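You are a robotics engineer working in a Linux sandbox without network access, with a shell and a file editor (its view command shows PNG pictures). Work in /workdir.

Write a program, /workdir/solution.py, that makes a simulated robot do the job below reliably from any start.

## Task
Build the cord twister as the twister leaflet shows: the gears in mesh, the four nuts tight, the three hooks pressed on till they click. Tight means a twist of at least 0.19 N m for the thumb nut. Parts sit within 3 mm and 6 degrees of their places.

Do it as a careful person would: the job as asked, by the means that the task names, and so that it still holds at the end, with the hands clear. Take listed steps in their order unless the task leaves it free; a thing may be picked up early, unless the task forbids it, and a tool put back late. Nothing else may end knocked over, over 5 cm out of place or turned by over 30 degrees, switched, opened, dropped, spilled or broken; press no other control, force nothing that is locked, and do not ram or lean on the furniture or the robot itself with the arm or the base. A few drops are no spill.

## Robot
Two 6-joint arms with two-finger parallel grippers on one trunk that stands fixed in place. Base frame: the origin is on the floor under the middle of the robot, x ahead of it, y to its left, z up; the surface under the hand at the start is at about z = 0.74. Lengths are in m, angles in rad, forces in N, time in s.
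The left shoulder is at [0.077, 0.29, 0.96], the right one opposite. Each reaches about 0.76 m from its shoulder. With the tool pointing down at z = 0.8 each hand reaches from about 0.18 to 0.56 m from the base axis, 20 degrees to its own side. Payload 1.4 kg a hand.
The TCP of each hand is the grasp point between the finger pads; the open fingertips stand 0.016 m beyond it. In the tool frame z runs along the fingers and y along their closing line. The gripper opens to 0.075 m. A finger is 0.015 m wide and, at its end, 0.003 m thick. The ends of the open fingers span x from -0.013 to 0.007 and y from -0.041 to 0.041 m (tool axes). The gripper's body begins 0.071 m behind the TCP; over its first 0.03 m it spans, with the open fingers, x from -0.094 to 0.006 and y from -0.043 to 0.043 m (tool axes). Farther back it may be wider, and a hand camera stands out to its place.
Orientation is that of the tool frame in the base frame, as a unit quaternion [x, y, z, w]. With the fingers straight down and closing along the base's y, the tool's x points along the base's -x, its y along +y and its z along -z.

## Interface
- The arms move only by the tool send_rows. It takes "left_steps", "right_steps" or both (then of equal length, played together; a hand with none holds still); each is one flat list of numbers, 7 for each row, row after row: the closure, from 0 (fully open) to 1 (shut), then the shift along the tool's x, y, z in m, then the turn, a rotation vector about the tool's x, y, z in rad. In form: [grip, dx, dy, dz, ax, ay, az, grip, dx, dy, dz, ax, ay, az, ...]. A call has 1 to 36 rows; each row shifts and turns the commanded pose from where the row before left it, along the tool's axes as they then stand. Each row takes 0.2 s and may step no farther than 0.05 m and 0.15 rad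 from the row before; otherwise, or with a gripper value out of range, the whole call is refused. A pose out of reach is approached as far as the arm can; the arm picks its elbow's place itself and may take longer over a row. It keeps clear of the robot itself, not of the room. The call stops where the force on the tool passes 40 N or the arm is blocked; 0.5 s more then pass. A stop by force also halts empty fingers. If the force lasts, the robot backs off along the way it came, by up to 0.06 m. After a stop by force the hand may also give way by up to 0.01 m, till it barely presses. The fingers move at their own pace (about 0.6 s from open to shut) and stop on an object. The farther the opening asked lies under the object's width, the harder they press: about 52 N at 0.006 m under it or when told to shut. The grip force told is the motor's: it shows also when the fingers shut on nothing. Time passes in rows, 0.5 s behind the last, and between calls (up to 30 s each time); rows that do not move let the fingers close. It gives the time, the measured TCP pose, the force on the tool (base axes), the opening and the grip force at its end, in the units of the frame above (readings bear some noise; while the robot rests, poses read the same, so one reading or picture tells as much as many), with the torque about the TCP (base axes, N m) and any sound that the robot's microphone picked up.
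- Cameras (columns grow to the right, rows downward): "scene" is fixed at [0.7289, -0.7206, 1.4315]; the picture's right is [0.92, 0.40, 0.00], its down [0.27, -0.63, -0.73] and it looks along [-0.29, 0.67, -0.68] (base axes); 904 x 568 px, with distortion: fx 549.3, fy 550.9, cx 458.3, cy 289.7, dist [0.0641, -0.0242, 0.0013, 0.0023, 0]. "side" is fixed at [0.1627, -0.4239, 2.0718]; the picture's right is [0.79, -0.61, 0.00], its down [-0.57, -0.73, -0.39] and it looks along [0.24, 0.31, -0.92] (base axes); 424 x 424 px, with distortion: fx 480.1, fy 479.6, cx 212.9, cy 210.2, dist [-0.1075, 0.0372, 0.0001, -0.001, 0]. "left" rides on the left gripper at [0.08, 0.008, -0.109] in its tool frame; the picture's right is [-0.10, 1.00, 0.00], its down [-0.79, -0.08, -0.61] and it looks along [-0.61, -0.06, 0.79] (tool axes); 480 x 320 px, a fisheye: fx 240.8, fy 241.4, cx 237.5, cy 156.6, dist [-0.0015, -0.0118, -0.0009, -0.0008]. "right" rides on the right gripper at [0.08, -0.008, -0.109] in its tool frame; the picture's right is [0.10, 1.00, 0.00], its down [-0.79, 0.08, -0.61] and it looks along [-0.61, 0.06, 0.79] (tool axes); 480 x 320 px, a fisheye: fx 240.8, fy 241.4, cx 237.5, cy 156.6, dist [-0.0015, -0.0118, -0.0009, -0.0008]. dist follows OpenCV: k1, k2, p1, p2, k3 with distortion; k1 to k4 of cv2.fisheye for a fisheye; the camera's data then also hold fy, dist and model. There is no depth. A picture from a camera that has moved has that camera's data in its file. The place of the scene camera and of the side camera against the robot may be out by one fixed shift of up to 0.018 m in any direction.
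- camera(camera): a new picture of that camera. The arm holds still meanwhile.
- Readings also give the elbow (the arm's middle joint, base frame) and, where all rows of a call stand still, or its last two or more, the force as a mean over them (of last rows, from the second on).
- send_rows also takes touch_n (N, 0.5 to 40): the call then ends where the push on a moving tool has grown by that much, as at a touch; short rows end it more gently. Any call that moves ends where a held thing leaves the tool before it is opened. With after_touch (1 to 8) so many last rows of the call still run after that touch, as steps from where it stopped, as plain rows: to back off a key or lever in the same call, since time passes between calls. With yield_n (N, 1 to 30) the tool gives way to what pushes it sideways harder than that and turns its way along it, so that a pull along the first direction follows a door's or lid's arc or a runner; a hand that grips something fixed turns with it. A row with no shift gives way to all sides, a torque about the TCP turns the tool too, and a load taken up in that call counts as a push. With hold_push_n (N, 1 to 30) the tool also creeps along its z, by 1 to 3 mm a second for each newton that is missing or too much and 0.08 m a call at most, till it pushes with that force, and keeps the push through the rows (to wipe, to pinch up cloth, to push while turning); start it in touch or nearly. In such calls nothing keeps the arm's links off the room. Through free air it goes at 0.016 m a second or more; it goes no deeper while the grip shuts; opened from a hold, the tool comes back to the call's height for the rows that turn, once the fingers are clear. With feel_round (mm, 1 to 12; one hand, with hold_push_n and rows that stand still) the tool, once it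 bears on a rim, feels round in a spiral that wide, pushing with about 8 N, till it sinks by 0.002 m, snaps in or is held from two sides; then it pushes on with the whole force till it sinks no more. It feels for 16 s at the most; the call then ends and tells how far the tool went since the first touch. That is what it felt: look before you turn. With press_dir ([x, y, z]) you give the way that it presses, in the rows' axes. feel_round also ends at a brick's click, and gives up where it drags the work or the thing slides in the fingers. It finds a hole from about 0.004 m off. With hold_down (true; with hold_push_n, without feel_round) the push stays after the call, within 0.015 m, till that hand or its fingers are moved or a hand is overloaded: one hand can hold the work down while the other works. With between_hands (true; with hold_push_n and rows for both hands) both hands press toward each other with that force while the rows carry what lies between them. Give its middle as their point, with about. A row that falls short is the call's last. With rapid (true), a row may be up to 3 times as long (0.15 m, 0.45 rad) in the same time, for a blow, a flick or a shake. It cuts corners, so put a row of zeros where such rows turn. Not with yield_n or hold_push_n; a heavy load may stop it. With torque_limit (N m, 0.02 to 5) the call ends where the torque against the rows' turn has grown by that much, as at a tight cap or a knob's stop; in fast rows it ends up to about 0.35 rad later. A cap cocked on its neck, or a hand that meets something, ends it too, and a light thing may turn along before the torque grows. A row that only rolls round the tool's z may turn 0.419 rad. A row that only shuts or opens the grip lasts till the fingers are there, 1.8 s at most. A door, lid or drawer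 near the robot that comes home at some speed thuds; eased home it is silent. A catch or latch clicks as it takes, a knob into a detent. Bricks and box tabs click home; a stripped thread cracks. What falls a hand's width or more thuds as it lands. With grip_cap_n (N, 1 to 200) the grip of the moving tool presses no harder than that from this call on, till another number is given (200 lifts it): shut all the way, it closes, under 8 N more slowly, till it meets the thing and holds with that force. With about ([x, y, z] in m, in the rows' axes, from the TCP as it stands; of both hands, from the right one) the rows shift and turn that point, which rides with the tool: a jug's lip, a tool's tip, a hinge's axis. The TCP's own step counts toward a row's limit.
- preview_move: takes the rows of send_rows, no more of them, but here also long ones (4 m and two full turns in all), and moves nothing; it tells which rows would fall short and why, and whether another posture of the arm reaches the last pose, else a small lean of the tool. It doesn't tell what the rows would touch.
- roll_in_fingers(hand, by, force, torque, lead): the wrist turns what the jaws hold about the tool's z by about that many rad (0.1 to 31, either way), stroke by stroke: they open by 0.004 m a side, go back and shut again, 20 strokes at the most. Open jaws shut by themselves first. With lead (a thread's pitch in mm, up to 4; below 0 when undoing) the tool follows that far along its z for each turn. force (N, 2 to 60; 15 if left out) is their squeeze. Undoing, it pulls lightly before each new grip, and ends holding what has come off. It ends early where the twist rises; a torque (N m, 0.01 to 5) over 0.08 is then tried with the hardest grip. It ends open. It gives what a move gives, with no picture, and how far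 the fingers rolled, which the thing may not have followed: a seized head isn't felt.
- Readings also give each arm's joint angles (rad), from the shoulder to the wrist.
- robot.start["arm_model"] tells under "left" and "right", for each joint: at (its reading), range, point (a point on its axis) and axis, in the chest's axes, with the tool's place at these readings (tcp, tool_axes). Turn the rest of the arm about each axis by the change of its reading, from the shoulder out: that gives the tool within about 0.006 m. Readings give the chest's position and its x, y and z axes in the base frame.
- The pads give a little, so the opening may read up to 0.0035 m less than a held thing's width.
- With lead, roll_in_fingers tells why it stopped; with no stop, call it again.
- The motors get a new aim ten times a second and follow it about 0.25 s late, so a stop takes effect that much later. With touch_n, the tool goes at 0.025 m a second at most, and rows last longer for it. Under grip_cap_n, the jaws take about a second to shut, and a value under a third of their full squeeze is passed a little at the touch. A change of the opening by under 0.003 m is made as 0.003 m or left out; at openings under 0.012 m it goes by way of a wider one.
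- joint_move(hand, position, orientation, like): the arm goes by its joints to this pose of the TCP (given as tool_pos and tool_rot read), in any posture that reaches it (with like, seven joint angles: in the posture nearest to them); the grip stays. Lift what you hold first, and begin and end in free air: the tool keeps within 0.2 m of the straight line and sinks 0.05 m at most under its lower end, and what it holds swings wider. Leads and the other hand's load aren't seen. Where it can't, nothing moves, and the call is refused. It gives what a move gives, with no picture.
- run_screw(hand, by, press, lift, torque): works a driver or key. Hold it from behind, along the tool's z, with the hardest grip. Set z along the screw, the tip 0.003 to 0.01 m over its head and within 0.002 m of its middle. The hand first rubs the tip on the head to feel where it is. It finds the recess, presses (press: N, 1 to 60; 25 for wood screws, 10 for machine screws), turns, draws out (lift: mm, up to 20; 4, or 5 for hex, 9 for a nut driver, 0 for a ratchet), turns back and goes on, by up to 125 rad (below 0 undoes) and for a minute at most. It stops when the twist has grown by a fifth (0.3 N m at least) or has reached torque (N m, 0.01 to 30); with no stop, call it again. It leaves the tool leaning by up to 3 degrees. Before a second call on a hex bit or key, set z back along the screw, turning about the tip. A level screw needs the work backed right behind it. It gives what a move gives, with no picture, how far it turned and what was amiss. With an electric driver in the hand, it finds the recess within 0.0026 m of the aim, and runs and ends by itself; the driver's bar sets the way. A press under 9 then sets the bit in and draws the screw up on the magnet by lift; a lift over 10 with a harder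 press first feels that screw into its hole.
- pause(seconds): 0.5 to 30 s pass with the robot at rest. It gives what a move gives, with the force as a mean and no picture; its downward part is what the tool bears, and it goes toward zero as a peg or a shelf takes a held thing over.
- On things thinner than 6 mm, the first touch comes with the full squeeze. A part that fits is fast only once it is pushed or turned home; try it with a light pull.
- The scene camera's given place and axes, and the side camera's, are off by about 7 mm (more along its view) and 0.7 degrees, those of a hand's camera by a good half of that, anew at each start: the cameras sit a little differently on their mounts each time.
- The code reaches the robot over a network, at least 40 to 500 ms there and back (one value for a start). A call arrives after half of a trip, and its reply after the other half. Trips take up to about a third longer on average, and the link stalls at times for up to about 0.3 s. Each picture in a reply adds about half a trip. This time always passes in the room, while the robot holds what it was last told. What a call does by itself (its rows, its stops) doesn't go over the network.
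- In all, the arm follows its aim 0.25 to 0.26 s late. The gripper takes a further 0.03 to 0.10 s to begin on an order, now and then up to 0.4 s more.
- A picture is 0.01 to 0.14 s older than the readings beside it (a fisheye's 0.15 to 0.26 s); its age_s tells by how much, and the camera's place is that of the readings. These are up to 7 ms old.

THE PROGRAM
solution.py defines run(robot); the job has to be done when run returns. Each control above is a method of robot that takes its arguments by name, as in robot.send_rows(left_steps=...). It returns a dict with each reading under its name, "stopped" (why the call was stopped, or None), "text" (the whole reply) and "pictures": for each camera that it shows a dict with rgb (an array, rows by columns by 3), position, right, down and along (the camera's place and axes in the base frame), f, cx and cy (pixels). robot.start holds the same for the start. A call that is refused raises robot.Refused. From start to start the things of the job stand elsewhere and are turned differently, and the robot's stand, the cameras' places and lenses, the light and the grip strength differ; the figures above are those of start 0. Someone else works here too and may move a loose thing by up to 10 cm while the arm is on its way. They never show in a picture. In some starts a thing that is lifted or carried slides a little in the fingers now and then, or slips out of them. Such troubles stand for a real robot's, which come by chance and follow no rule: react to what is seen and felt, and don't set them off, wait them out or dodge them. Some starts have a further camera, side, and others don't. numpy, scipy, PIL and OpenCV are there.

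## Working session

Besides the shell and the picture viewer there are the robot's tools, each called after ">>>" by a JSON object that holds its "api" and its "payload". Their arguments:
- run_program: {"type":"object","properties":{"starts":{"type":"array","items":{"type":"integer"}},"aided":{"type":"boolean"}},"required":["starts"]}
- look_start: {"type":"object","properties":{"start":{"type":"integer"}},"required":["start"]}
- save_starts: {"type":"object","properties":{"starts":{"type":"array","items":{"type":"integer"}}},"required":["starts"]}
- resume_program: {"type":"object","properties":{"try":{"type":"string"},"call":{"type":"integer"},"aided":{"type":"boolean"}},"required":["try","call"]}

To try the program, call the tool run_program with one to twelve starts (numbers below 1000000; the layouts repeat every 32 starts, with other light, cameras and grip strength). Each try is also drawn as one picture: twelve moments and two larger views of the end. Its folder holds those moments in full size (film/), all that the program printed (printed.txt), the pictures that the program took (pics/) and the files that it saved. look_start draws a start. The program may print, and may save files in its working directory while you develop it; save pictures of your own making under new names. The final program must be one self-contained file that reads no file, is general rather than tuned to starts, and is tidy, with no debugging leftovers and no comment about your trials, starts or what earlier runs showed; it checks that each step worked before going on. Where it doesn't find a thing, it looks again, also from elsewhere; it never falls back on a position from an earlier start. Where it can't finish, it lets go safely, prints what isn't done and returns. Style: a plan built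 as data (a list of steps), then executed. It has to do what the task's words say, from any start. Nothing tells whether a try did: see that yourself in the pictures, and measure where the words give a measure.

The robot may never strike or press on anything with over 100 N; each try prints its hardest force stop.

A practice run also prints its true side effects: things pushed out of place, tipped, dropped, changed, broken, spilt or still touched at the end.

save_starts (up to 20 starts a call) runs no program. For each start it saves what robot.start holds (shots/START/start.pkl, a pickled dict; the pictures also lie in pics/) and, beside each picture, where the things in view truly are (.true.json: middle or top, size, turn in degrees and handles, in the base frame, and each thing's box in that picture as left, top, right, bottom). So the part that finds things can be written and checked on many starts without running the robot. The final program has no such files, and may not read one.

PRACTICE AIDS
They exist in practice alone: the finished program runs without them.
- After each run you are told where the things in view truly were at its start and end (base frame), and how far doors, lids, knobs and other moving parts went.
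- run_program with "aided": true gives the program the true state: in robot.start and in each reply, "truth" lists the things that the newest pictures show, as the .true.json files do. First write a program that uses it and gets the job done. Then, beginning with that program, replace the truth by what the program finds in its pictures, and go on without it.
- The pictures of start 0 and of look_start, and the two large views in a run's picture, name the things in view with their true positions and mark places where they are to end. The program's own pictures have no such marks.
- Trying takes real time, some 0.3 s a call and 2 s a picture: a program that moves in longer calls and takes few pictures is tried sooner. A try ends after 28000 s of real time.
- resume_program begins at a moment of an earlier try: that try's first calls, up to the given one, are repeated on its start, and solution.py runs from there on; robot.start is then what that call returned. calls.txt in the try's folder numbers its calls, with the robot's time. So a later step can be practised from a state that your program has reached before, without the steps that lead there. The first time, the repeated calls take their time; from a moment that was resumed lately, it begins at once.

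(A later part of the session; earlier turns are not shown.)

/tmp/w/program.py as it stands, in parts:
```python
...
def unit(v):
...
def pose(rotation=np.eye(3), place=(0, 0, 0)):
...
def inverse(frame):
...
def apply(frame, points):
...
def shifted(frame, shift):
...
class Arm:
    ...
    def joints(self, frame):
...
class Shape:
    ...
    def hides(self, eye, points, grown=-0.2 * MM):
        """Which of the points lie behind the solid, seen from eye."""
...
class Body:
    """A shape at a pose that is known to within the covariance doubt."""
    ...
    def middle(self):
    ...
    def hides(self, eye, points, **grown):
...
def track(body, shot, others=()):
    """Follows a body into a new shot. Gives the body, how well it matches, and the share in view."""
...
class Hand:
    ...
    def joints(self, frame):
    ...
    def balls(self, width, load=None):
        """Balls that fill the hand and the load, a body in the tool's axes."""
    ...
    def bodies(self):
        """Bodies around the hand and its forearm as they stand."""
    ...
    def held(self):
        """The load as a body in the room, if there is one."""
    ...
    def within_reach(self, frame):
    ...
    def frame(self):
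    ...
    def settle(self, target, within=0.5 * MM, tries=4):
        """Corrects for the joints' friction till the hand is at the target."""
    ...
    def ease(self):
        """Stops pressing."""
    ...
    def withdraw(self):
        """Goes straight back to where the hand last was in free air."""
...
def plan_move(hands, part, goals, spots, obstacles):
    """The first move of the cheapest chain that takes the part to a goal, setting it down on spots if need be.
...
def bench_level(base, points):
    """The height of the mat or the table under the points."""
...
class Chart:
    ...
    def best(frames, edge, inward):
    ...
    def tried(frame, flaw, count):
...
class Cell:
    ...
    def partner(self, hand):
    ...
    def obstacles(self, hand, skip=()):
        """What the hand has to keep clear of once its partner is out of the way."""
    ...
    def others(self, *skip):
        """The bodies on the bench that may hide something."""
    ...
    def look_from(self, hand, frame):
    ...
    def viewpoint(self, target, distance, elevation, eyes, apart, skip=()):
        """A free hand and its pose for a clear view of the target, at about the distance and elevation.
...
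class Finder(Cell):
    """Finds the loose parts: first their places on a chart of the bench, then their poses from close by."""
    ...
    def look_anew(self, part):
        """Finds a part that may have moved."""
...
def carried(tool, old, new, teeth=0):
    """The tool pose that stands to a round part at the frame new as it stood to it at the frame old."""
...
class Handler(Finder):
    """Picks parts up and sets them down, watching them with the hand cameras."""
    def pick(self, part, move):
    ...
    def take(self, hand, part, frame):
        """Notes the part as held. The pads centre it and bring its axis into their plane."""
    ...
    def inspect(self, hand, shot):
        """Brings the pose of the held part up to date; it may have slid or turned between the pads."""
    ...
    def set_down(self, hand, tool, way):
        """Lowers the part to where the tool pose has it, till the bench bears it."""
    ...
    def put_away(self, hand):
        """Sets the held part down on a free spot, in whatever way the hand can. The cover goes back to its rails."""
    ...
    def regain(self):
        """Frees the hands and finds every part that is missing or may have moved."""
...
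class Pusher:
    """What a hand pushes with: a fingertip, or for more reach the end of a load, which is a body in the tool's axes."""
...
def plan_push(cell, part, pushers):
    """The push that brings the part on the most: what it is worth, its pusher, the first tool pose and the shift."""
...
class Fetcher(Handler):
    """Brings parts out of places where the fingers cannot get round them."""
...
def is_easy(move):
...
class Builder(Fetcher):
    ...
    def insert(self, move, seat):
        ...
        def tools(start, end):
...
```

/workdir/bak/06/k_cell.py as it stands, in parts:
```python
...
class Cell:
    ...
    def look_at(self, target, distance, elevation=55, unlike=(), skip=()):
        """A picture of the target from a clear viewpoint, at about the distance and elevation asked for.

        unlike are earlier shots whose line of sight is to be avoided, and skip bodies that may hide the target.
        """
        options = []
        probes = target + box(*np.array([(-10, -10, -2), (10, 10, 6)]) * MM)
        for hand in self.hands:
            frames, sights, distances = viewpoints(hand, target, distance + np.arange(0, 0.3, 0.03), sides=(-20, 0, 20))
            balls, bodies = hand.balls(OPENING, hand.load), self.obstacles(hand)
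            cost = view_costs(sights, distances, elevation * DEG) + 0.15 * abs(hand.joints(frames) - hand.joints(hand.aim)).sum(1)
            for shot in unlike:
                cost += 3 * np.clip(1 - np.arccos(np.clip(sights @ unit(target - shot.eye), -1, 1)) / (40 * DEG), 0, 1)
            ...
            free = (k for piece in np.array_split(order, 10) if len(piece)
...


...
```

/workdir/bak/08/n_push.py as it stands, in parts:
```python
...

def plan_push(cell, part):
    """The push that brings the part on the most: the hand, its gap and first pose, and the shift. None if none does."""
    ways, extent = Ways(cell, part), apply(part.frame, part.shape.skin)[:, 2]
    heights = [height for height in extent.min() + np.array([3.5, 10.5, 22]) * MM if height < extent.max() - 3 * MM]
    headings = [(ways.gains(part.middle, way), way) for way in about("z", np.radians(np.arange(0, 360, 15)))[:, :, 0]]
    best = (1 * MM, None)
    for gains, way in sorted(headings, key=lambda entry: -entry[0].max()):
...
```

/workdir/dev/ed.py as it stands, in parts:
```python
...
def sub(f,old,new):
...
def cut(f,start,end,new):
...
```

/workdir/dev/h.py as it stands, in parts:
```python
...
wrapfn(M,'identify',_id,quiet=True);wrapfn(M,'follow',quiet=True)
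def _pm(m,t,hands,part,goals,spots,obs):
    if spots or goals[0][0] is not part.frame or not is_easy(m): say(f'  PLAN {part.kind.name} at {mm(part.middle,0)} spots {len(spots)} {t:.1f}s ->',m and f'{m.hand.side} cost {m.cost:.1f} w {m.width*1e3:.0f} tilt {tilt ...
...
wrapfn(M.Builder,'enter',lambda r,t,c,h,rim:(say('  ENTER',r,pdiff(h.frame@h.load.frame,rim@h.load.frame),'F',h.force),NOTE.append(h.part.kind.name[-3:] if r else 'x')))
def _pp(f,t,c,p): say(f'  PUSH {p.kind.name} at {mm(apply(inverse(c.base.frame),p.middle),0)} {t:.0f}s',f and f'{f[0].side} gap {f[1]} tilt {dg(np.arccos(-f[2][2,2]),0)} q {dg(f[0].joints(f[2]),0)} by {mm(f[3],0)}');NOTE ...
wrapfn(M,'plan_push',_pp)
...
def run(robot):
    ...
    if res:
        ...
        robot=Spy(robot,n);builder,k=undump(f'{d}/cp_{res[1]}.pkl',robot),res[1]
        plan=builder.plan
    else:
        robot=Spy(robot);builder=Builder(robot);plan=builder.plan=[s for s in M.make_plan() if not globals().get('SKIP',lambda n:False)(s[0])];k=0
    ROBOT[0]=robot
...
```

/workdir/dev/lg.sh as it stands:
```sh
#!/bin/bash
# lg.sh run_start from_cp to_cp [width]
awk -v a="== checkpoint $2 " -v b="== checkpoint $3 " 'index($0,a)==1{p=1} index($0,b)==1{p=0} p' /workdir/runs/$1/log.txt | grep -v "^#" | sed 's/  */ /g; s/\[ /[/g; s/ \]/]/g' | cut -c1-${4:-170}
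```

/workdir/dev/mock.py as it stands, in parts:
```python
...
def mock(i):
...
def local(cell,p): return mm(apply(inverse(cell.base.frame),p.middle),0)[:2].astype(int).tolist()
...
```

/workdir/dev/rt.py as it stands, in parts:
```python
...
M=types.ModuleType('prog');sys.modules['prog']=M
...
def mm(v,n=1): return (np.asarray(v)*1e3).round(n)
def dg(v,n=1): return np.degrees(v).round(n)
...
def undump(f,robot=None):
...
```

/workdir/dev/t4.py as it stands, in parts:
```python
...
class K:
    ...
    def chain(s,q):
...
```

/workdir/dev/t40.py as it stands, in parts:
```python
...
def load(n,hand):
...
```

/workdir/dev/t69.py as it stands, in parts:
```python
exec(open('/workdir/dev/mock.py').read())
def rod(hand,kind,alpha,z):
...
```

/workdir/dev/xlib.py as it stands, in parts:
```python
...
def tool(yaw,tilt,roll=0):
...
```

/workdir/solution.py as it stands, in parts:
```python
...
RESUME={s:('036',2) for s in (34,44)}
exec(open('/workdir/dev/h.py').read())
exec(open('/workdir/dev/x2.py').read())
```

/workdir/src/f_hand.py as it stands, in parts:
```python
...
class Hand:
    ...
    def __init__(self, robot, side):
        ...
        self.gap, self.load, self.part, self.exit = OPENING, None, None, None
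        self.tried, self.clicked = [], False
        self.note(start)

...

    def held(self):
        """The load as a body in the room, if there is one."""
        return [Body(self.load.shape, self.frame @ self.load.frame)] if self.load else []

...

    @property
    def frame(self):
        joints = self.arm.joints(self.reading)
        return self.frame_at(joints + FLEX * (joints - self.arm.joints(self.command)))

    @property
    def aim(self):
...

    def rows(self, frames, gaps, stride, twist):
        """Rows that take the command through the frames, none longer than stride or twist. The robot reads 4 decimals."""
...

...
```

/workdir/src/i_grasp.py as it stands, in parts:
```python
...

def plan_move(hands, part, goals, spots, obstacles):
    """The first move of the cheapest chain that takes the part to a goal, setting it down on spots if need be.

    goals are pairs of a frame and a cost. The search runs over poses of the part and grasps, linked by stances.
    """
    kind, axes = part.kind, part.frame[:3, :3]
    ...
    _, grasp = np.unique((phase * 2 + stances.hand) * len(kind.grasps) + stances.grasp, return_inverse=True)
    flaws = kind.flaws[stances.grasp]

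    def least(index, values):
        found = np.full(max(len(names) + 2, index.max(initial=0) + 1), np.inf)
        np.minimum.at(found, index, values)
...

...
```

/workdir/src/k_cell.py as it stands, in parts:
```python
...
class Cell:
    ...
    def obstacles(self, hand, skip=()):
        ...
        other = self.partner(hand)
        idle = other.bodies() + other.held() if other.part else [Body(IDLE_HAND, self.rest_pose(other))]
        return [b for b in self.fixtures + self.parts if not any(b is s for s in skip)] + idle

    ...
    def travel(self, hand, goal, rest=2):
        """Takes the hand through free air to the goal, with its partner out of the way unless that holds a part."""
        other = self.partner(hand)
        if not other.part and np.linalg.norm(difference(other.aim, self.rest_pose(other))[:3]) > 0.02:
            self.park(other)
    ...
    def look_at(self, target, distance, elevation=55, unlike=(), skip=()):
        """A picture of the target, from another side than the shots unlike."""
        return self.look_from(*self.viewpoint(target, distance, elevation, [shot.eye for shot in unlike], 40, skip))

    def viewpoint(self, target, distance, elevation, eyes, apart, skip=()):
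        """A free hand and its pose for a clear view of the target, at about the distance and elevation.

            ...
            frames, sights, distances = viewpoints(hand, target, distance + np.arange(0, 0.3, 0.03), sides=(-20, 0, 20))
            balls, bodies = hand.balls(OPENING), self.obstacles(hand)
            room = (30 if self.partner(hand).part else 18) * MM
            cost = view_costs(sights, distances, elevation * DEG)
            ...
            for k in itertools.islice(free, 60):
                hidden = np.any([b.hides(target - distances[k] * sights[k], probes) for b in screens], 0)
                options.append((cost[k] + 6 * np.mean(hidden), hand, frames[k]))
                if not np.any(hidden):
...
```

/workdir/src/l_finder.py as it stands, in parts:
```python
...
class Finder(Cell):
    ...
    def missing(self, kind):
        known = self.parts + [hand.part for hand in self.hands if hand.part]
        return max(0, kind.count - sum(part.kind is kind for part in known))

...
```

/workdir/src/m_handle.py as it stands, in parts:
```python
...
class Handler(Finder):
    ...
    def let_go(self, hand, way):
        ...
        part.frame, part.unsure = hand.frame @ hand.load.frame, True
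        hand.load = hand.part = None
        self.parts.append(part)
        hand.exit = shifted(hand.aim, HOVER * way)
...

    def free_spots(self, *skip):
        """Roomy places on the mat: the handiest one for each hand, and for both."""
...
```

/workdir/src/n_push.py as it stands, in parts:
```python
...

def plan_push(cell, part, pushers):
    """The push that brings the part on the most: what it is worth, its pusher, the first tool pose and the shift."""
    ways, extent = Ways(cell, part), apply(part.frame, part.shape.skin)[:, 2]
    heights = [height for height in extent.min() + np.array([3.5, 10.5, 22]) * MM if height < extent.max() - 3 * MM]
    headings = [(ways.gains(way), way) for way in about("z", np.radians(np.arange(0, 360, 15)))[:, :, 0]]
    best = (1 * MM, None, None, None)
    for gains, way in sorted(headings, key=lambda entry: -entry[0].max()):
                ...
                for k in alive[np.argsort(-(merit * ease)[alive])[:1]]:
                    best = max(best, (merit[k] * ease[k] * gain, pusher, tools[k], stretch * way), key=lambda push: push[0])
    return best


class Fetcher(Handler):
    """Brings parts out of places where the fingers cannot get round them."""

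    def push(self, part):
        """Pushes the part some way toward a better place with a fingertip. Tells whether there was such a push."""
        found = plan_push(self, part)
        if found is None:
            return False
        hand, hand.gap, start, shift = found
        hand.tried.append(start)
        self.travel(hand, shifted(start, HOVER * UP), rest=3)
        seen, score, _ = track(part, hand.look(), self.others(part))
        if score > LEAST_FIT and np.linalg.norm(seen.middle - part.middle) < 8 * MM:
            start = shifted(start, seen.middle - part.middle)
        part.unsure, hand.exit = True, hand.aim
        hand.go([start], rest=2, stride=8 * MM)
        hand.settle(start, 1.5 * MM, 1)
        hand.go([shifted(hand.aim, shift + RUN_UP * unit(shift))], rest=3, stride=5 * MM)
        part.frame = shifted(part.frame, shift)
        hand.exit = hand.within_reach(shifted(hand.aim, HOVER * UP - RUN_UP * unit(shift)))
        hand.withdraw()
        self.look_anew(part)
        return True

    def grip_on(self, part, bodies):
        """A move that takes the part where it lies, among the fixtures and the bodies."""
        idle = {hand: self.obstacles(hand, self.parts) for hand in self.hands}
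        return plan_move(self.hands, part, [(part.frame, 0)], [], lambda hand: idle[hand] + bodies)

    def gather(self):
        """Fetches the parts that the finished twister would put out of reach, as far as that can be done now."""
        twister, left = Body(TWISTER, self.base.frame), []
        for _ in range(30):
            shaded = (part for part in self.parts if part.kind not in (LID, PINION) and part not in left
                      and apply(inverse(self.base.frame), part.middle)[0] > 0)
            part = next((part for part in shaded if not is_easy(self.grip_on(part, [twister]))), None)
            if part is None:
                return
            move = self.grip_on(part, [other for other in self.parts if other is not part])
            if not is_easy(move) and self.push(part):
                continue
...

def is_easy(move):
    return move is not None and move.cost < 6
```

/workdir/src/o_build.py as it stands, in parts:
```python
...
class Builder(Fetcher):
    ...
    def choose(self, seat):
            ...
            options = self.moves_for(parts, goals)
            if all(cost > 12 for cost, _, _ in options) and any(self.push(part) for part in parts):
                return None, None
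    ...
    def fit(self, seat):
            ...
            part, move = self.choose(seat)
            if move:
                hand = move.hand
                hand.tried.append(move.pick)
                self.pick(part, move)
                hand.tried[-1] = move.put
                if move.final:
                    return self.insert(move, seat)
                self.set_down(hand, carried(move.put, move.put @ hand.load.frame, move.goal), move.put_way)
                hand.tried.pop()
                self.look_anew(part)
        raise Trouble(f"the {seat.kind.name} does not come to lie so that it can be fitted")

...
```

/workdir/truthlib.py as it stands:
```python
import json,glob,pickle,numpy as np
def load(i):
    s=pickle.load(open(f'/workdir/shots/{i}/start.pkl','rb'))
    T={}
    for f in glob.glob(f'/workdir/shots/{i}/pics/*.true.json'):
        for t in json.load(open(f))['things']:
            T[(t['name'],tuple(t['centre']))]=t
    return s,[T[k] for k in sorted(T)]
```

```bash
cd /workdir && cat > /tmp/e.py <<'E'
exec(open('/workdir/dev/ed.py').read())
sub('n_push','''def plan_push(cell, part, pushers):
    """The push that brings the part on the most: what it is worth, its pusher, the first tool pose and the shift."""
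''','''def plan_push(cell, part):
    """The push that brings the part on the most, as its pusher, the first tool pose and the shift; None if none does."""
    pushers = [Pusher(hand, gap, hand.load) for hand in cell.hands for gap in ([hand.width] if hand.part else [0, OPENING])]
''')
sub('n_push','best = (1 * MM, None, None, None)','best = (1 * MM, None)')
sub('n_push','''(merit[k] * ease[k] * gain, pusher, tools[k], stretch * way), key=lambda push: push[0])
    return best
''','''(merit[k] * ease[k] * gain, (pusher, tools[k], stretch * way)), key=lambda b: b[0])
    return best[1]
''')
sub('n_push','np.array([3.5, 10.5, 22])','np.array([4, 10.5, 22])')
cut('n_push','class Fetcher','def is_easy','''class Fetcher(Handler):
    """Brings parts out of places where the fingers cannot get round them."""

    def push(self, part, push):
        """Pushes the part some way toward a better place. Tells whether there was such a push."""
        if push is None:
            return False
        pusher, start, shift = push
        hand = pusher.hand
        hand.gap = 0 if hand.part else pusher.gap
        hand.tried.append(start)
        shot = self.look_from(hand, shifted(start, HOVER * UP))
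        if hand.part:
            tip = hand.load.frame[:3, 3]
            self.inspect(hand, shot)
            start = start @ pose(place=tip - hand.load.frame[:3, 3])
        seen, score, _ = track(part, shot, self.others(part) + hand.held())
        if score > LEAST_FIT and np.linalg.norm(seen.middle - part.middle) < 8 * MM:
            start = shifted(start, (seen.middle - part.middle) * [1, 1, 0.5])
        part.unsure, hand.exit = True, hand.aim
        hand.go([start], rest=2, stride=8 * MM)
        hand.settle(start, 1.5 * MM, 1)
        hand.go([shifted(hand.aim, shift + 1.6 * RUN_UP * unit(shift))], rest=3, stride=5 * MM)
        part.frame = shifted(part.frame, shift)
        hand.exit = hand.within_reach(shifted(hand.aim, HOVER * UP - RUN_UP * unit(shift)))
        hand.withdraw()
        self.look_anew(part)
        return True

    def grip_on(self, part, bodies):
        """A move that takes the part where it lies, among the fixtures and the bodies."""
        idle = {hand: self.obstacles(hand, self.parts) for hand in self.hands}
        return plan_move(self.hands, part, [(part.frame, 0)], [], lambda hand: idle[hand] + bodies)

    def take_rake(self):
        """Takes the drive gear by its upper end, so that its long shaft can push what the fingers cannot reach."""
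        slant, height = np.arctan2(DRIVE.grasps[:, 0, 2], -DRIVE.grasps[:, 2, 2]), DRIVE.grasps[:, 2, 3]
        dislikes = abs(slant - 45 * DEG) / (10 * DEG) + (65 * MM - height) / (12 * MM)
        for _ in range(4):
            gear = next(part for part in self.parts if part.kind is DRIVE)
            move = plan_move(self.hands, gear, [(shifted(self.base.frame, 50 * MM * UP), 0)], self.free_spots(gear),
                             lambda hand: self.obstacles(hand, [gear]), dislikes)
            if move is None:
                return
            if self.advance(gear, move):
                move.hand.raking = True
                return

    def shaded(self):
        """The parts that would be hard to grip behind the finished twister, each with a move that takes it now."""
        far = [part for part in self.parts if part.kind not in (LID, PINION) and part.middle[0] > self.base.frame[0, 3]]
        return [(part, self.grip_on(part, [other for other in self.parts if other is not part]))
                for part in far if not is_easy(self.grip_on(part, [Body(TWISTER, self.base.frame)]))]

    def gather(self):
        """Fetches the shaded parts, as far as that can be done now."""
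        left, rakes = [], 2
        for _ in range(40):
            raking = any(hand.raking for hand in self.hands)
            jobs = [job for job in self.shaded() if job[0] not in left]
            if not jobs:
                break
            part, move = max(jobs, key=lambda job: is_easy(job[1]) != raking)
            push = None if is_easy(move) else plan_push(self, part)
            cramped = not is_easy(move) and (push is None or np.linalg.norm(push[2]) < 55 * MM)
            if cramped and rakes and not raking and part.kind is not DRIVE:
                rakes -= 1
                self.take_rake()
            elif push:
                self.push(part, push)
            elif move is None:
                left.append(part)
            elif raking:
                self.regain()
            else:
                move.hand.tried.append(move.pick)
                self.pick(part, move)
                self.regain()
        self.regain()


''')
sub('o_build','any(self.push(part) for part in parts)','any(self.push(part, plan_push(self, part)) for part in parts)')
sub('o_build','''            if move:
                hand = move.hand
                hand.tried.append(move.pick)
                self.pick(part, move)
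                hand.tried[-1] = move.put
                if move.final:
                    return self.insert(move, seat)
                self.set_down(hand, carried(move.put, move.put @ hand.load.frame, move.goal), move.put_way)
                hand.tried.pop()
                self.look_anew(part)
''','''            if move and self.advance(part, move):
                return self.insert(move, seat)
''')
sub('m_handle','''    def free_spots(self''','''    def advance(self, part, move):
        """Picks the part up, and sets it down anew unless the move is the last of its chain. Tells whether it is."""
        hand = move.hand
        hand.tried.append(move.pick)
        self.pick(part, move)
        hand.tried[-1] = move.put
        if not move.final:
            self.set_down(hand, carried(move.put, move.put @ hand.load.frame, move.goal), move.put_way)
            hand.tried.pop()
            self.look_anew(part)
        return move.final

    def free_spots(self''')
sub('m_handle','''        hand.load = hand.part = None
''','''        hand.load, hand.part, hand.raking = None, None, False
''')
sub('f_hand','self.tried, self.clicked = [], False','self.tried, self.clicked, self.raking = [], False, False')
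sub('f_hand','''    def rows(self''','''    @property
    def busy(self):
        """Whether the hand is bringing a part to its place, and so has the right of way."""
        return self.part is not None and not self.raking

    def rows(self''')
sub('i_grasp','def plan_move(hands, part, goals, spots, obstacles):','def plan_move(hands, part, goals, spots, obstacles, dislikes=None):')
sub('i_grasp','''    goals are pairs of a frame and a cost. The search runs over poses of the part and grasps, linked by stances.
''','''    goals are pairs of a frame and a cost, and dislikes further costs of the kind's grasps for the last move.
    The search runs over poses of the part and grasps, linked by stances.
''')
sub('i_grasp','''    flaws = kind.flaws[stances.grasp]
''','''    flaws = kind.flaws[stances.grasp]
    if dislikes is not None:
        extra = extra + (place == 1) * dislikes[stances.grasp]
''')
sub('k_cell','other.held() if other.part else','other.held() if other.busy else')
sub('k_cell','unless that holds a part.','unless that is busy.')
sub('k_cell','if not other.part and np.linalg','if not other.busy and np.linalg')
sub('k_cell','''        return self.look_from(*self.viewpoint(target, distance, elevation, [shot.eye for shot in unlike], 40, skip))
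''','''        hand, frame = self.viewpoint(target, distance, elevation, [shot.eye for shot in unlike], 40, skip)
        shot = self.look_from(hand, frame)
        shot.blockers += hand.held()
        return shot
''')
sub('k_cell','"""A free hand and its pose','"""A hand that is not busy and its pose')
sub('k_cell','for hand in self.hands if hand.part]\n        for hand in [hand for hand in self.hands if not hand.part]:','for hand in self.hands if hand.busy]\n        for hand in [hand for hand in self.hands if not hand.busy]:')
sub('k_cell','balls, bodies = hand.balls(OPENING), self.obstacles(hand)\n            room = (30 if self.partner(hand).part else 18)','balls, bodies = hand.balls(OPENING, hand.load), self.obstacles(hand)\n            room = (30 if self.partner(hand).busy else 18)')
sub('k_cell','''                hidden = np.any([b.hides(target - distances[k] * sights[k], probes) for b in screens], 0)
''','''                eye = target - distances[k] * sights[k]
                hidden = np.any([b.hides(eye, probes) for b in screens + hand.held(frames[k])], 0)
''')
sub('f_hand','''    def held(self):
        """The load as a body in the room, if there is one."""
        return [Body(self.load.shape, self.frame @ self.load.frame)] if self.load else []''','''    def held(self, frame=None):
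        """The load as a body in the room, if there is one, with the hand where it is or at the frame."""
        return [Body(self.load.shape, (self.frame if frame is None else frame) @ self.load.frame)] if self.load else []''')
sub('dev/h.py','def _pm(m,t,hands,part,goals,spots,obs):','def _pm(m,t,hands,part,goals,spots,obs,dis=None):')
sub('dev/h.py',"f and f'{f[0].side} gap {f[1]} tilt {dg(np.arccos(-f[2][2,2]),0)} q {dg(f[0].joints(f[2]),0)} by {mm(f[3],0)}');NOTE.append('push' if f else 'nopush')","f and f'{f[0].hand.side} gap {f[0].gap} tilt {dg(np.arccos(-f[1][2,2]),0)} q {dg(f[0].hand.joints(f[1]),0)} by {mm(f[2],0)} rod {f[0].hand.load and dg(np.arccos((f[1]@f[0].hand.load.frame)[2,2]),0)}');NOTE.append(('rake' if f[0].hand.part else 'push') if f else 'nopush')")
sub('dev/h.py',"        plan=builder.plan\n","        plan=builder.plan\n        for h in builder.hands: h.__dict__.setdefault('raking',False)\n")
E
python /tmp/e.py; python dev/chk.py; cat > dev/t70.py <<'E'
exec(open('/workdir/dev/mock.py').read())
def fake_pick(c,part,move):
    h=move.hand;h.width=move.width-.0015;h.gap=0;c.take(h,part,inverse(move.pick)@part.frame);print(f' [pick {part.kind.name[:5]} {h.side[0]} w{move.width*1e3:.0f} a{dg(np.arctan2(h.load.frame[0,2]*-1,-h.load.frame[2,2]),0):.0f} c{move.cost:.0f}]',end='')
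def fake_down(c,h,tool,way):
    p=h.part;p.frame=tool@h.load.frame;h.load=h.part=None;h.raking=False;c.parts.append(p);h.gap=OPENING;print(f' [down {local(c,p)}]',end='')
def fake_push(c,p,push):
    P,T,sh=push;P.hand.tried.append(T);sh=sh*min(1,.045/np.linalg.norm(sh));p.frame=shifted(p.frame,sh)
    low=apply(p.frame,p.shape.skin)[:,2].min();p.frame=shifted(p.frame,UP*min(0,bench_level(c.base,p.middle)-low))
    print(f' {p.kind.name[-4:]}>{local(c,p)}{P.hand.side[0]}{"R" if P.hand.part else "f"}{np.linalg.norm(push[2])*1e3:.0f}'.replace(', ',','),end='',flush=True)
def fake_regain(c):
    for h in c.hands:
        if h.part: c.put_away(h)
M.Handler.pick=fake_pick;M.Handler.set_down=fake_down;M.Fetcher.push=fake_push;M.Handler.regain=fake_regain;M.Finder.look_anew=lambda c,p:None
for a in sys.argv[1:]:
    cell=mock(int(a)) if int(a)<32 else undump(f'/workdir/runs/036_start{a}/cp_2.pkl')
    for h in cell.hands: h.raking=False
    print(a,end='');t0=time.time();cell.gather();print(f' {time.time()-t0:.0f}s LEFT',[(p.kind.name,local(cell,p),m and round(m.cost)) for p,m in cell.shaded()])
E
(python dev/t70.py 33 56 47 35 > /tmp/a.txt 2>&1 &  python dev/t70.py 60 27 30 51 > /tmp/b.txt 2>&1; wait); cat /tmp/a.txt /tmp/b.txt
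```

```text
undefined {}
unused []
self.x undefined set()
attrs unused set()
long [1272, 1687, 1863, 2435] lines 2463
33 [pick drive l w7 a45 c-0]  nut>[107,-80]lR60  nut>[68,-102]lR90 hook>[14,350]lR75 hook>[103,225]lR75 hook>[65,247]lR120 [down [-175, 286]] 30s LEFT []
56 [pick drive l w7 a45 c-0] hook>[128,83]lR105 hook>[139,126]lR120 hook>[151,170]lR75 hook>[150,215]lR105 hook>[139,258]lR90 hook>[127,301]lR105 hook>[126,346]lR60 [down [-139, 286]] 24s LEFT []
47 [pick drive l w7 a45 c-0] hook>[97,222]lR120 hook>[137,100]lR120 hook>[137,145]lR120 hook>[137,190]lR120 hook>[137,235]lR120 hook>[137,280]lR105 hook>[125,324]lR120 [down [-175, -2]] 30s LEFT []
35 [pick drive l w7 a45 c-0]  nut>[91,-86]lR60  nut>[48,-98]rf120 [down [-175, -62]] 18s LEFT []
60 hook>[64,292]lf120 [pick drive l w7 a45 c-0] hook>[95,-74]lR20 hook>[56,-96]lR75 hook>[13,-108]lR90 [down [-175, 22]] 32s LEFT []
27 [pick drive r w7 a45 c-0] acer>[149,-109]rR120 acer>[161,-152]rR105 acer>[161,-197]rR105 acer>[161,-242]rR105 acer>[149,-286]rR105 acer>[137,-329]rR120 acer>[106,-361]rR120 acer>[74,-393]rR120 acer>[35,-416]rR120 acer>[-9,-427]rR120 hook>[103,227]lf90 hook>[139,89]lf120 hook>[139,134]lf120 hook>[139,179]lf120 hook>[139,224]lf105 [down [-139, -242]] 58s LEFT []
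30 [pick drive l w7 a45 c-0] acer>[97,-90]lR90 acer>[58,-112]lR90 [down [-175, 70]] 8s LEFT []
51 [pick drive l w7 a45 c0] hook>[107,68]lR75 hook>[119,112]lR90 hook>[119,157]lR120 hook>[120,202]lR90 [down [-127, 286]] 14s LEFT []
```

```bash
cd /workdir && tail -32 runs/036_start35/log.txt | cut -c1-200 | head -22; grep -E "IDENT" runs/036_start47/log.txt | grep hook | awk '$0~/TRUE \[ *-?[0-9][0-9]/' | cut -c1-170 | head
```

```text
#1008 t=1945.0 send_rows l 3  p=[561.7  86.9 846. ] F=[-1.5, 0.6, 0.7] T=[0.02, 0.03, 0.0] w=16.6 g=55.0 
#1009 t=1946.4 send_rows l 3  p=[561.9  86.2 844.4] F=[-1.4, 0.4, -0.2] T=[0.01, 0.02, 0.02] w=16.6 g=54.7 
#1010 t=1947.8 send_rows l 3  p=[562.4  86.  843.9] F=[-1.8, -0.4, -0.3] T=[-0.01, 0.02, 0.01] w=16.6 g=55.2 
#1011 t=1949.2 send_rows l 3  p=[563.3  85.  843.7] F=[-1.3, 1.2, 1.5] T=[0.02, 0.01, -0.01] w=16.6 g=54.9 
#1012 t=1950.6 send_rows l 3  p=[564.4  85.3 843.5] F=[-2.4, 0.5, 3.1] T=[0.04, 0.01, 0.01] w=16.6 g=55.1 
  TAP hook blocked free [-0.1  0.9 -0.7] [0.2 0.5 0.1] end [ 3.2 -1.  -2.2] tilt 77
#1013 t=1952.2 send_rows l 4  p=[563.6  85.3 842.7] F=[0.6, 0.2, 3.0] T=[-0.04, 0.0, -0.01] w=16.6 g=54.7 
#1014 t=1954.0 send_rows l 5  p=[559.8  87.3 834.8] F=[4.4, -2.7, 2.9] T=[-0.09, -0.1, -0.01] w=16.6 g=55.2 
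  EASE F [ 4.4 -2.7  2.9] axis [-0.   0.2] z [565.8  83.6 824. ]
#1015 t=1956.0 send_rows l 6  p=[561.7  86.6 837.6] F=[-1.1, 0.4, 0.0] T=[0.0, -0.01, 0.0] w=16.6 g=54.4 
  ENTER True [ 0.1  0.5 -7.4]mm [0.1 0.3 0.1]deg F [-1.1  0.4  0. ]
#1016 t=1957.3 send_rows l 3  p=[561.   85.5 835.7] F=[0.1, 0.4, 1.4] T=[-0.04, 0.02, -0.01] w=16.6 g=54.9 
#1017 t=1959.1 send_rows l 5  p=[561.2  87.6 834.3] F=[0.8, -0.8, 3.8] T=[-0.03, -0.01, -0.01] w=16.6 g=55.3 
#1018 t=1960.7 send_rows l 4  p=[559.5  87.1 833. ] F=[3.1, -1.0, 5.0] T=[-0.07, -0.05, 0.02] w=16.6 g=55.5 
#1019 t=1962.5 send_rows l 5  p=[558.7  87.6 830.4] F=[5.3, -2.3, 5.8] T=[-0.09, -0.16, -0.03] w=16.6 g=55.3 
#1020 t=1964.3 send_rows l 5  p=[555.9  89.7 826. ] F=[4.4, -1.7, 13.3] T=[-0.05, -0.12, 0.01] w=16.6 g=55.0 
#1021 t=1965.7 send_rows l 3  p=[557.   88.8 825.3] F=[-0.5, -0.7, 15.9] T=[-0.04, -0.05, 0.04] w=16.6 g=55.3 heard: snap
  EASE F [-0.5 -0.7 15.9] axis [ 0.5 -0.6] z [565.1  84.8 818.6]
#1022 t=1968.7 send_rows l 11  p=[561.3  86.2 834.5] F=[-2.7, 1.0, 1.5] T=[0.05, 0.07, 0.03] w=16.6 g=55.3 
  CLICK True [-0.5  0.1 -0.7]mm [0.2 0.4 0.5]deg
#1023 t=1970.1 send_rows l 2  p=[561.2  86.1 834.4] F=[0.0, -0.5, 1.1] T=[-0.04, -0.02, -0.03] w=27.7 g=0.1 
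#1024 t=1972.5 send_rows l 8  p=[560.9  87.2 866.5] F=[-0.4, -0.4, 0.0] T=[-0.01, 0.01, -0.01] w=27.7 g=0.1 
  IDENT ov[33, 34] hook at [697. 384. 745.] asked [685. 394. 756.] sc 0.03 tilt 103.0 head 178.0 3.7s TRUE [ 10. -65.  12.] tilt 90 yaw -68.0
  IDENT ov[41, 42] hook at [779. 328. 766.] asked [753. 321. 748.] sc 0.26 tilt 3.0 head 73.0 3.9s TRUE [-72.  -9.  -9.] tilt 90 yaw -68.0
  IDENT ov[43, 44, 45] hook at [793. 320. 762.] asked [779. 328. 748.] sc 0.40 tilt 54.0 head 117.0 5.6s TRUE [-86.  -1.  -5.] tilt 90 yaw -68.0
  IDENT ov[49, 50] hook at [784. 324. 753.] asked [759. 342. 748.] sc 0.31 tilt 127.0 head -60.0 3.0s TRUE [-77.  -5.   4.] tilt 90 yaw -68.0
  IDENT ov[51, 52, 53] hook at [790. 335. 760.] asked [784. 324. 748.] sc 0.30 tilt 7.0 head 44.0 4.9s TRUE [-83. -16.  -3.] tilt 90 yaw -68.0
  IDENT ov[57, 58] hook at [766. 351. 762.] asked [760. 348. 748.] sc 0.26 tilt 57.0 head 113.0 3.7s TRUE [-60. -32.  -5.] tilt 90 yaw -67.0
  IDENT ov[59, 60, 61] hook at [775. 370. 746.] asked [766. 351. 748.] sc 0.29 tilt 100.0 head 85.0 5.3s TRUE [-69. -51.  11.] tilt 90 yaw -67.0
  IDENT ov[62, 63] hook at [534. 383. 751.] asked [523. 366. 756.] sc 0.27 tilt 126.0 head 62.0 4.1s TRUE [16. 79. -3.] tilt 90 yaw 102.0
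  IDENT ov[64, 65, 66] hook at [530. 431. 745.] asked [534. 383. 756.] sc 0.24 tilt 170.0 head 55.0 6.8s TRUE [20. 31.  3.] tilt 90 yaw 102.0
  IDENT ov[69, 70, 71] hook at [692. 438. 742.] asked [697. 443. 748.] sc 0.24 tilt 86.0 head 169.0 4.5s TRUE [  14. -119.   15.] tilt 90 yaw -67.0
```

```bash
cd /workdir && dev/lg.sh 036_start53 19 20e 190 | grep -vE "track|SIGHT|CROSS|LINED|EASE" | head -60
```

```text
== checkpoint 19 call 847 press hook 3 on real 1647 cpu 133 MB 544
 PLAN hook at [645. 392. 756.] spots 0 0.1s -> left cost 4.1 w 17 tilt 50>-40 final True to [578. 86. 821.]
 INSPECT ov167 sc 0.48 sh 0.79 moved [-0.3 0. -0.3]mm [0.5 -0. -0.2]deg at [-9.1 0. 23.7] tilt 89.5 TRUE [-4. -8. -1.] tilt 90 yaw -110.0
 INSPECT ov168 sc 0.58 sh 0.79 moved [-0.2 -0. -0.1]mm [0.4 -0.1 -0.3]deg at [-9.3 0. 23.6] tilt 0.3 TRUE [-7. -7. -0.] tilt 1 yaw 69.0
 SHAFT [0. 0. 0.]mm [0. 0. 0.]deg
 TAP hook blocked free [0.1 0.1 1.8] [-0.2 0.3 0.] end [2.6 1. -1.3] tilt -41
 ENTER False [3.3 1.5 0.]mm [0.7 -1.2 0.3]deg F [-1.2 0. 3.5]
 WATCH True 0.3s dist 238.0 elev 1.0 apart 83.0
 INSPECT ov169 sc 0.60 sh 0.80 moved [-0. -0. -0.2]mm [0.4 0. -0.1]deg at [-9.4 0. 23.4] tilt 0.3 TRUE [-8. -7. -1.] tilt 1 yaw 68.0
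 SHAFT [0. 0. 0.]mm [0. 0. 0.]deg
 SHAFT [-0.7 0.2 -0.]mm [0. 0. 0.]deg
 INSPECT ov170 sc 0.61 sh 0.22 moved [0.2 0.3 0.3]mm [0. -0. 0.]deg at [-9.2 0.3 23.7] tilt 0.6 TRUE [-5. -5. 2.] tilt 1 yaw 68.0
 TAP hook blocked free [0.2 0.3 -0.7] [0.2 0. -0.4] end [2.1 1.1 -1.6] tilt -41
 ENTER False [4.1 1. -0.2]mm [0.6 -2.7 0.2]deg F [-1.2 0.6 4.2]
 INSPECT ov171 sc 0.61 sh 0.80 moved [-0.3 -0.3 -0.2]mm [0.3 0. -0.3]deg at [-9.5 0.1 23.5] tilt 0.2 TRUE [-7. -7. -1.] tilt 1 yaw 68.0
 SHAFT [0. 0. 0.]mm [0. 0. 0.]deg
 SHAFT [-0.7 0.2 0.]mm [0. 0. 0.]deg
 INSPECT ov172 sc 0.53 sh 0.22 moved [0.1 0.4 0.6]mm [0. 0. -0.]deg at [-9.4 0.5 24.1] tilt 0.5 TRUE [-5. -4. 2.] tilt 1 yaw 68.0
 TAP hook blocked free [0. 0.9 1.7] [0.2 -0.2 -0.3] end [1.7 -0.3 -2.4] tilt -41
 ENTER False [3.8 0.3 -0.9]mm [0.8 -2.5 0.1]deg F [-0.6 -0.5 4.4]
 INSPECT ov173 sc 0.60 sh 0.80 moved [-0.4 -0.4 -0.4]mm [0.5 0.2 -0.3]deg at [-9.7 0.1 23.7] tilt 0.3 TRUE [-8. -8. -0.] tilt 1 yaw 68.0
 SHAFT [0. 0. 0.]mm [0. 0. 0.]deg
 SHAFT [-0.6 0.2 0.]mm [0. 0. 0.]deg
 INSPECT ov174 sc 0.67 sh 0.22 moved [0.3 0.3 0.1]mm [0. -0. 0.]deg at [-9.5 0.4 23.8] tilt 0.7 TRUE [-6. -5. 3.] tilt 1 yaw 68.0
 TAP hook blocked free [-0.1 -0. 1.] [0.4 0.1 -0.3] end [3.4 0.7 -2.5] tilt -42
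 ENTER False [5.6 2.4 -0.8]mm [1.8 -2.4 0.5]deg F [-2.2 1.1 4.2]
 INSPECT ov175 sc 0.64 sh 0.80 moved [-0.2 -0.3 -0.3]mm [0.3 0.2 -0.]deg at [-9.7 0.1 23.5] tilt 0.8 TRUE [-7. -7. -1.] tilt 1 yaw 68.0
 SHAFT [0. 0. 0.]mm [0. 0. 0.]deg
 SHAFT [-0.9 0.3 -0.]mm [0. 0. 0.]deg
 INSPECT ov176 sc 0.80 sh 0.23 moved [1.2 0.3 1.4]mm [0.2 -1.9 0.1]deg at [-8.5 0.4 24.9] tilt 1.3 TRUE [-7. -5. 3.] tilt 1 yaw 68.0
 TAP hook blocked free [-0.2 0.2 2.] [-0.1 0.5 -0.1] end [1.6 0.1 -2.8] tilt -41
 ENTER False [3.6 2. -0.9]mm [0.8 -1.4 0.2]deg F [-1.5 -2. 4.3]
 INSPECT ov177 sc 0.60 sh 0.88 moved [0.7 -0.7 0.5]mm [-0.3 4.4 -0.3]deg at [-7.7 -0.3 25.3] tilt 3.9 TRUE [-8. -9. -0.] tilt 0 yaw 68.0
 SHAFT [0. 0. 0.]mm [0. 0. 0.]deg
 SHAFT [-0.7 0.2 -0.]mm [0. 0. 0.]deg
 INSPECT ov178 sc 0.68 sh 0.22 moved [-0.1 -0.1 -0.]mm [0. -0. 0.]deg at [-7.8 -0.4 25.3] tilt 4.1 TRUE [-6. -6. 3.] tilt 0 yaw 68.0
 INSPECT ov179 sc 0.57 sh 0.87 moved [0. -0.2 0.1]mm [0. 0.1 -0.1]deg at [-7.8 -0.6 25.4] tilt 0.7 TRUE [-8. -9. 0.] tilt 4 yaw 68.0
 SHAFT [0. 0. 0.]mm [0. 0. 0.]deg
 SHAFT [-0.6 0.1 -0.]mm [0. 0. 0.]deg
 INSPECT ov180 sc 0.72 sh 0.22 moved [0.4 0. -0.6]mm [0. -0. 0.]deg at [-7.4 -0.5 24.8] tilt 0.7 TRUE [-6. -5. 2.] tilt 4 yaw 68.0
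 TAP hook blocked free [0.4 -0.6 2.3] [0.4 0.1 -0.2] end [2.7 0.3 -3.5] tilt -38
 ENTER True [0.2 -1.4 -8.1]mm [-0.6 0.2 -0.2]deg F [-0.4 0.6 -0.2]
 CLICK False [-0.6 2. 1.]mm [0.7 -0.6 0.]deg
 INSPECT ov181 sc 0.58 sh 0.88 moved [-0. -0.1 0.]mm [-0.3 0. 0.5]deg at [-7.4 -0.6 24.8] tilt 0.2 TRUE [-8. -8. -1.] tilt 4 yaw 68.0
 SHAFT [0. 0. 0.]mm [0. 0. 0.]deg
 SHAFT [-0.7 0.2 0.]mm [0. 0. 0.]deg
 INSPECT ov182 sc 0.83 sh 0.22 moved [0.1 0.3 0.4]mm [0. 0. -0.]deg at [-7.3 -0.3 25.2] tilt 0.7 TRUE [-6. -6. 2.] tilt 4 yaw 68.0
 TAP hook blocked free [0.2 0. 1.7] [-0.2 0.1 -0.2] end [2.4 -0.2 -2.3] tilt -37
 ENTER False [4.1 3.6 -1.1]mm [1.1 -1.6 0.6]deg F [-0.7 -0.8 4.8]
 INSPECT ov183 sc 0.65 sh 0.71 moved [-4.3 -0.5 0.7]mm [-0.4 -7.8 -0.2]deg at [-11.7 -0.8 25.9] tilt 8.0 TRUE [-8. -9. 3.] tilt 4 yaw 68.0
 SHAFT [0. 0. 0.]mm [0. 0. 0.]deg
 SHAFT [-0.6 0.2 0.]mm [0. 0. 0.]deg
 INSPECT ov184 sc 0.63 sh 0.43 moved [1.7 0.4 -2.]mm [-0. 0.1 -0.1]deg at [-9.9 -0.4 23.9] tilt 7.5 TRUE [-5. -6. 4.] tilt 4 yaw 68.0
 INSPECT ov185 sc 0.56 sh 0.71 moved [-0.3 -0.2 -0.2]mm [-0.1 -0.1 -0.1]deg at [-10.2 -0.6 23.7] tilt 0.8 TRUE [-7. -6. -0.] tilt 3 yaw 68.0
 SHAFT [0. 0. 0.]mm [0. 0. 0.]deg
 SHAFT [-0.6 0.2 0.]mm [0. 0. 0.]deg
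 INSPECT ov186 sc 0.50 sh 0.22 moved [-0.1 0.2 0.4]mm [0. 0. -0.1]deg at [-10.3 -0.5 24.1] tilt 0.7 TRUE [-5. -5. 3.] tilt 3 yaw 68.0
 TAP hook blocked free [0.1 -0.1 0.1] [0.2 0.2 -0.2] end [1.5 0.2 -2.3] tilt -46
 ENTER False [3. 3.8 -0.2]mm [1.2 -2.4 0.7]deg F [-1.8 -1.5 4.2]
 INSPECT ov187 sc 0.53 sh 0.71 moved [-0.2 -0.2 -0.1]mm [-0.3 -0.4 0.3]deg at [-10.5 -0.6 24.] tilt 0.0 TRUE [-8. -9. -0.] tilt 4 yaw 68.0
```

```bash
cd /workdir && awk '/== checkpoint 19 /{p=1} p' runs/036_start53/log.txt | grep -B22 -m1 "CLICK False" | cut -c1-150 | sed 's/  */ /g'; tail -8 runs/036_start35/log.txt | cut -c1-170; python mont.py 5 240 runs/036_start53/ov/{168,170,171,172,176,177,178,183,184,187}.jpg
```

```text
#960 t=1575.0 send_rows l 3 p=[563.4 77.2 851.8] F=[-1.9, 2.3, 2.7] T=[0.0, 0.0, 0.02] w=16.5 g=52.8 
 TAP hook blocked free [ 0.4 -0.6 2.3] [ 0.4 0.1 -0.2] end [ 2.7 0.3 -3.5] tilt -38
#961 t=1576.2 send_rows l 3 p=[562. 77.5 851.2] F=[-1.6, -0.1, 4.5] T=[-0.02, 0.01, -0.01] w=16.5 g=52.5 
#962 t=1577.6 send_rows l 4 p=[560.4 76. 844.4] F=[0.9, -0.5, 2.9] T=[-0.03, 0.0, -0.01] w=16.5 g=52.9 
 EASE F [ 0.9 -0.5 2.9] axis [0.4 0.8] z [575.3 85.9 823.7]
#963 t=1579.0 send_rows l 4 p=[561.6 75.9 846.4] F=[-0.4, 0.6, -0.2] T=[-0.01, 0.03, 0.02] w=16.5 g=52.6 
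 ENTER True [ 0.2 -1.4 -8.1]mm [-0.6 0.2 -0.2]deg F [-0.4 0.6 -0.2]
#964 t=1580.4 send_rows l 4 p=[560.6 76.2 844.2] F=[1.6, -2.5, 5.7] T=[0.0, 0.19, -0.01] w=16.5 g=52.7 
#965 t=1581.6 send_rows l 3 p=[559.7 75.2 843.3] F=[0.5, -0.4, 5.8] T=[-0.05, 0.11, 0.02] w=16.5 g=52.8 
#966 t=1582.8 send_rows l 3 p=[559.3 74.9 842.4] F=[2.3, -1.3, 9.8] T=[0.04, 0.17, -0.04] w=16.5 g=52.8 
#967 t=1584.0 send_rows l 3 p=[558.9 74.8 841.6] F=[0.6, 0.3, 12.4] T=[-0.03, 0.21, -0.01] w=16.5 g=53.3 
#968 t=1585.2 send_rows l 3 p=[559.1 75.3 840.9] F=[0.7, 0.0, 14.4] T=[-0.07, 0.39, -0.02] w=16.5 g=52.8 
#969 t=1586.4 send_rows l 3 p=[559.2 75.5 840.6] F=[-0.1, 0.2, 14.7] T=[-0.07, 0.27, -0.06] w=16.5 g=52.9 
#970 t=1587.6 send_rows l 3 p=[558.4 75.8 839.8] F=[-0.6, 0.6, 16.9] T=[-0.06, 0.43, -0.01] w=16.5 g=53.0 
#971 t=1588.8 send_rows l 3 p=[558.1 75.3 839. ] F=[-0.9, 0.8, 19.2] T=[-0.11, 0.46, -0.01] w=16.5 g=53.3 
#972 t=1590.0 send_rows l 3 p=[556.4 76.1 836.4] F=[0.7, 1.6, 21.2] T=[-0.08, 0.24, -0.13] w=16.5 g=52.9 
#973 t=1591.2 send_rows l 3 p=[556.4 77.5 835.8] F=[1.1, -0.5, 23.7] T=[-0.14, 0.54, 0.06] w=16.5 g=52.6 
#974 t=1592.4 send_rows l 3 p=[556.3 77.6 835.3] F=[1.0, -0.4, 26.0] T=[-0.11, 0.64, 0.06] w=16.5 g=52.4 
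#975 t=1593.6 send_rows l 3 p=[555.4 76.5 832.9] F=[0.3, 1.1, 26.6] T=[-0.11, 0.66, -0.05] w=16.5 g=52.6 
#976 t=1594.8 send_rows l 3 p=[554.8 76.8 829.4] F=[0.3, 0.9, 27.7] T=[-0.08, 0.49, -0.08] w=16.5 g=53.3 
 EASE F [ 0.3 0.9 27.7] axis [1.4 0.5] z [571.9 87.9 813.3]
#977 t=1597.4 send_rows l 10 p=[562. 79. 844.9] F=[-1.5, -2.1, 6.3] T=[-0.07, 0.26, -0.04] w=16.5 g=53.5 
 CLICK False [-0.6 2. 1. ]mm [ 0.7 -0.6 0. ]deg
  GAUGE ov194 hook True h -1.7 sc 0.67/ 0.33 TRUE [ 2. -2.  1.] tilt 0 yaw -20.0
== checkpoint 20e call 1025
!!! clear: the left hand finds no free way
!!! clear: the left hand finds no free way
!!! clear: the left hand finds no free way
!!! clear: the left hand finds no free way
!!! clear: the left hand finds no free way
!!! clear: the left hand finds no free way
```

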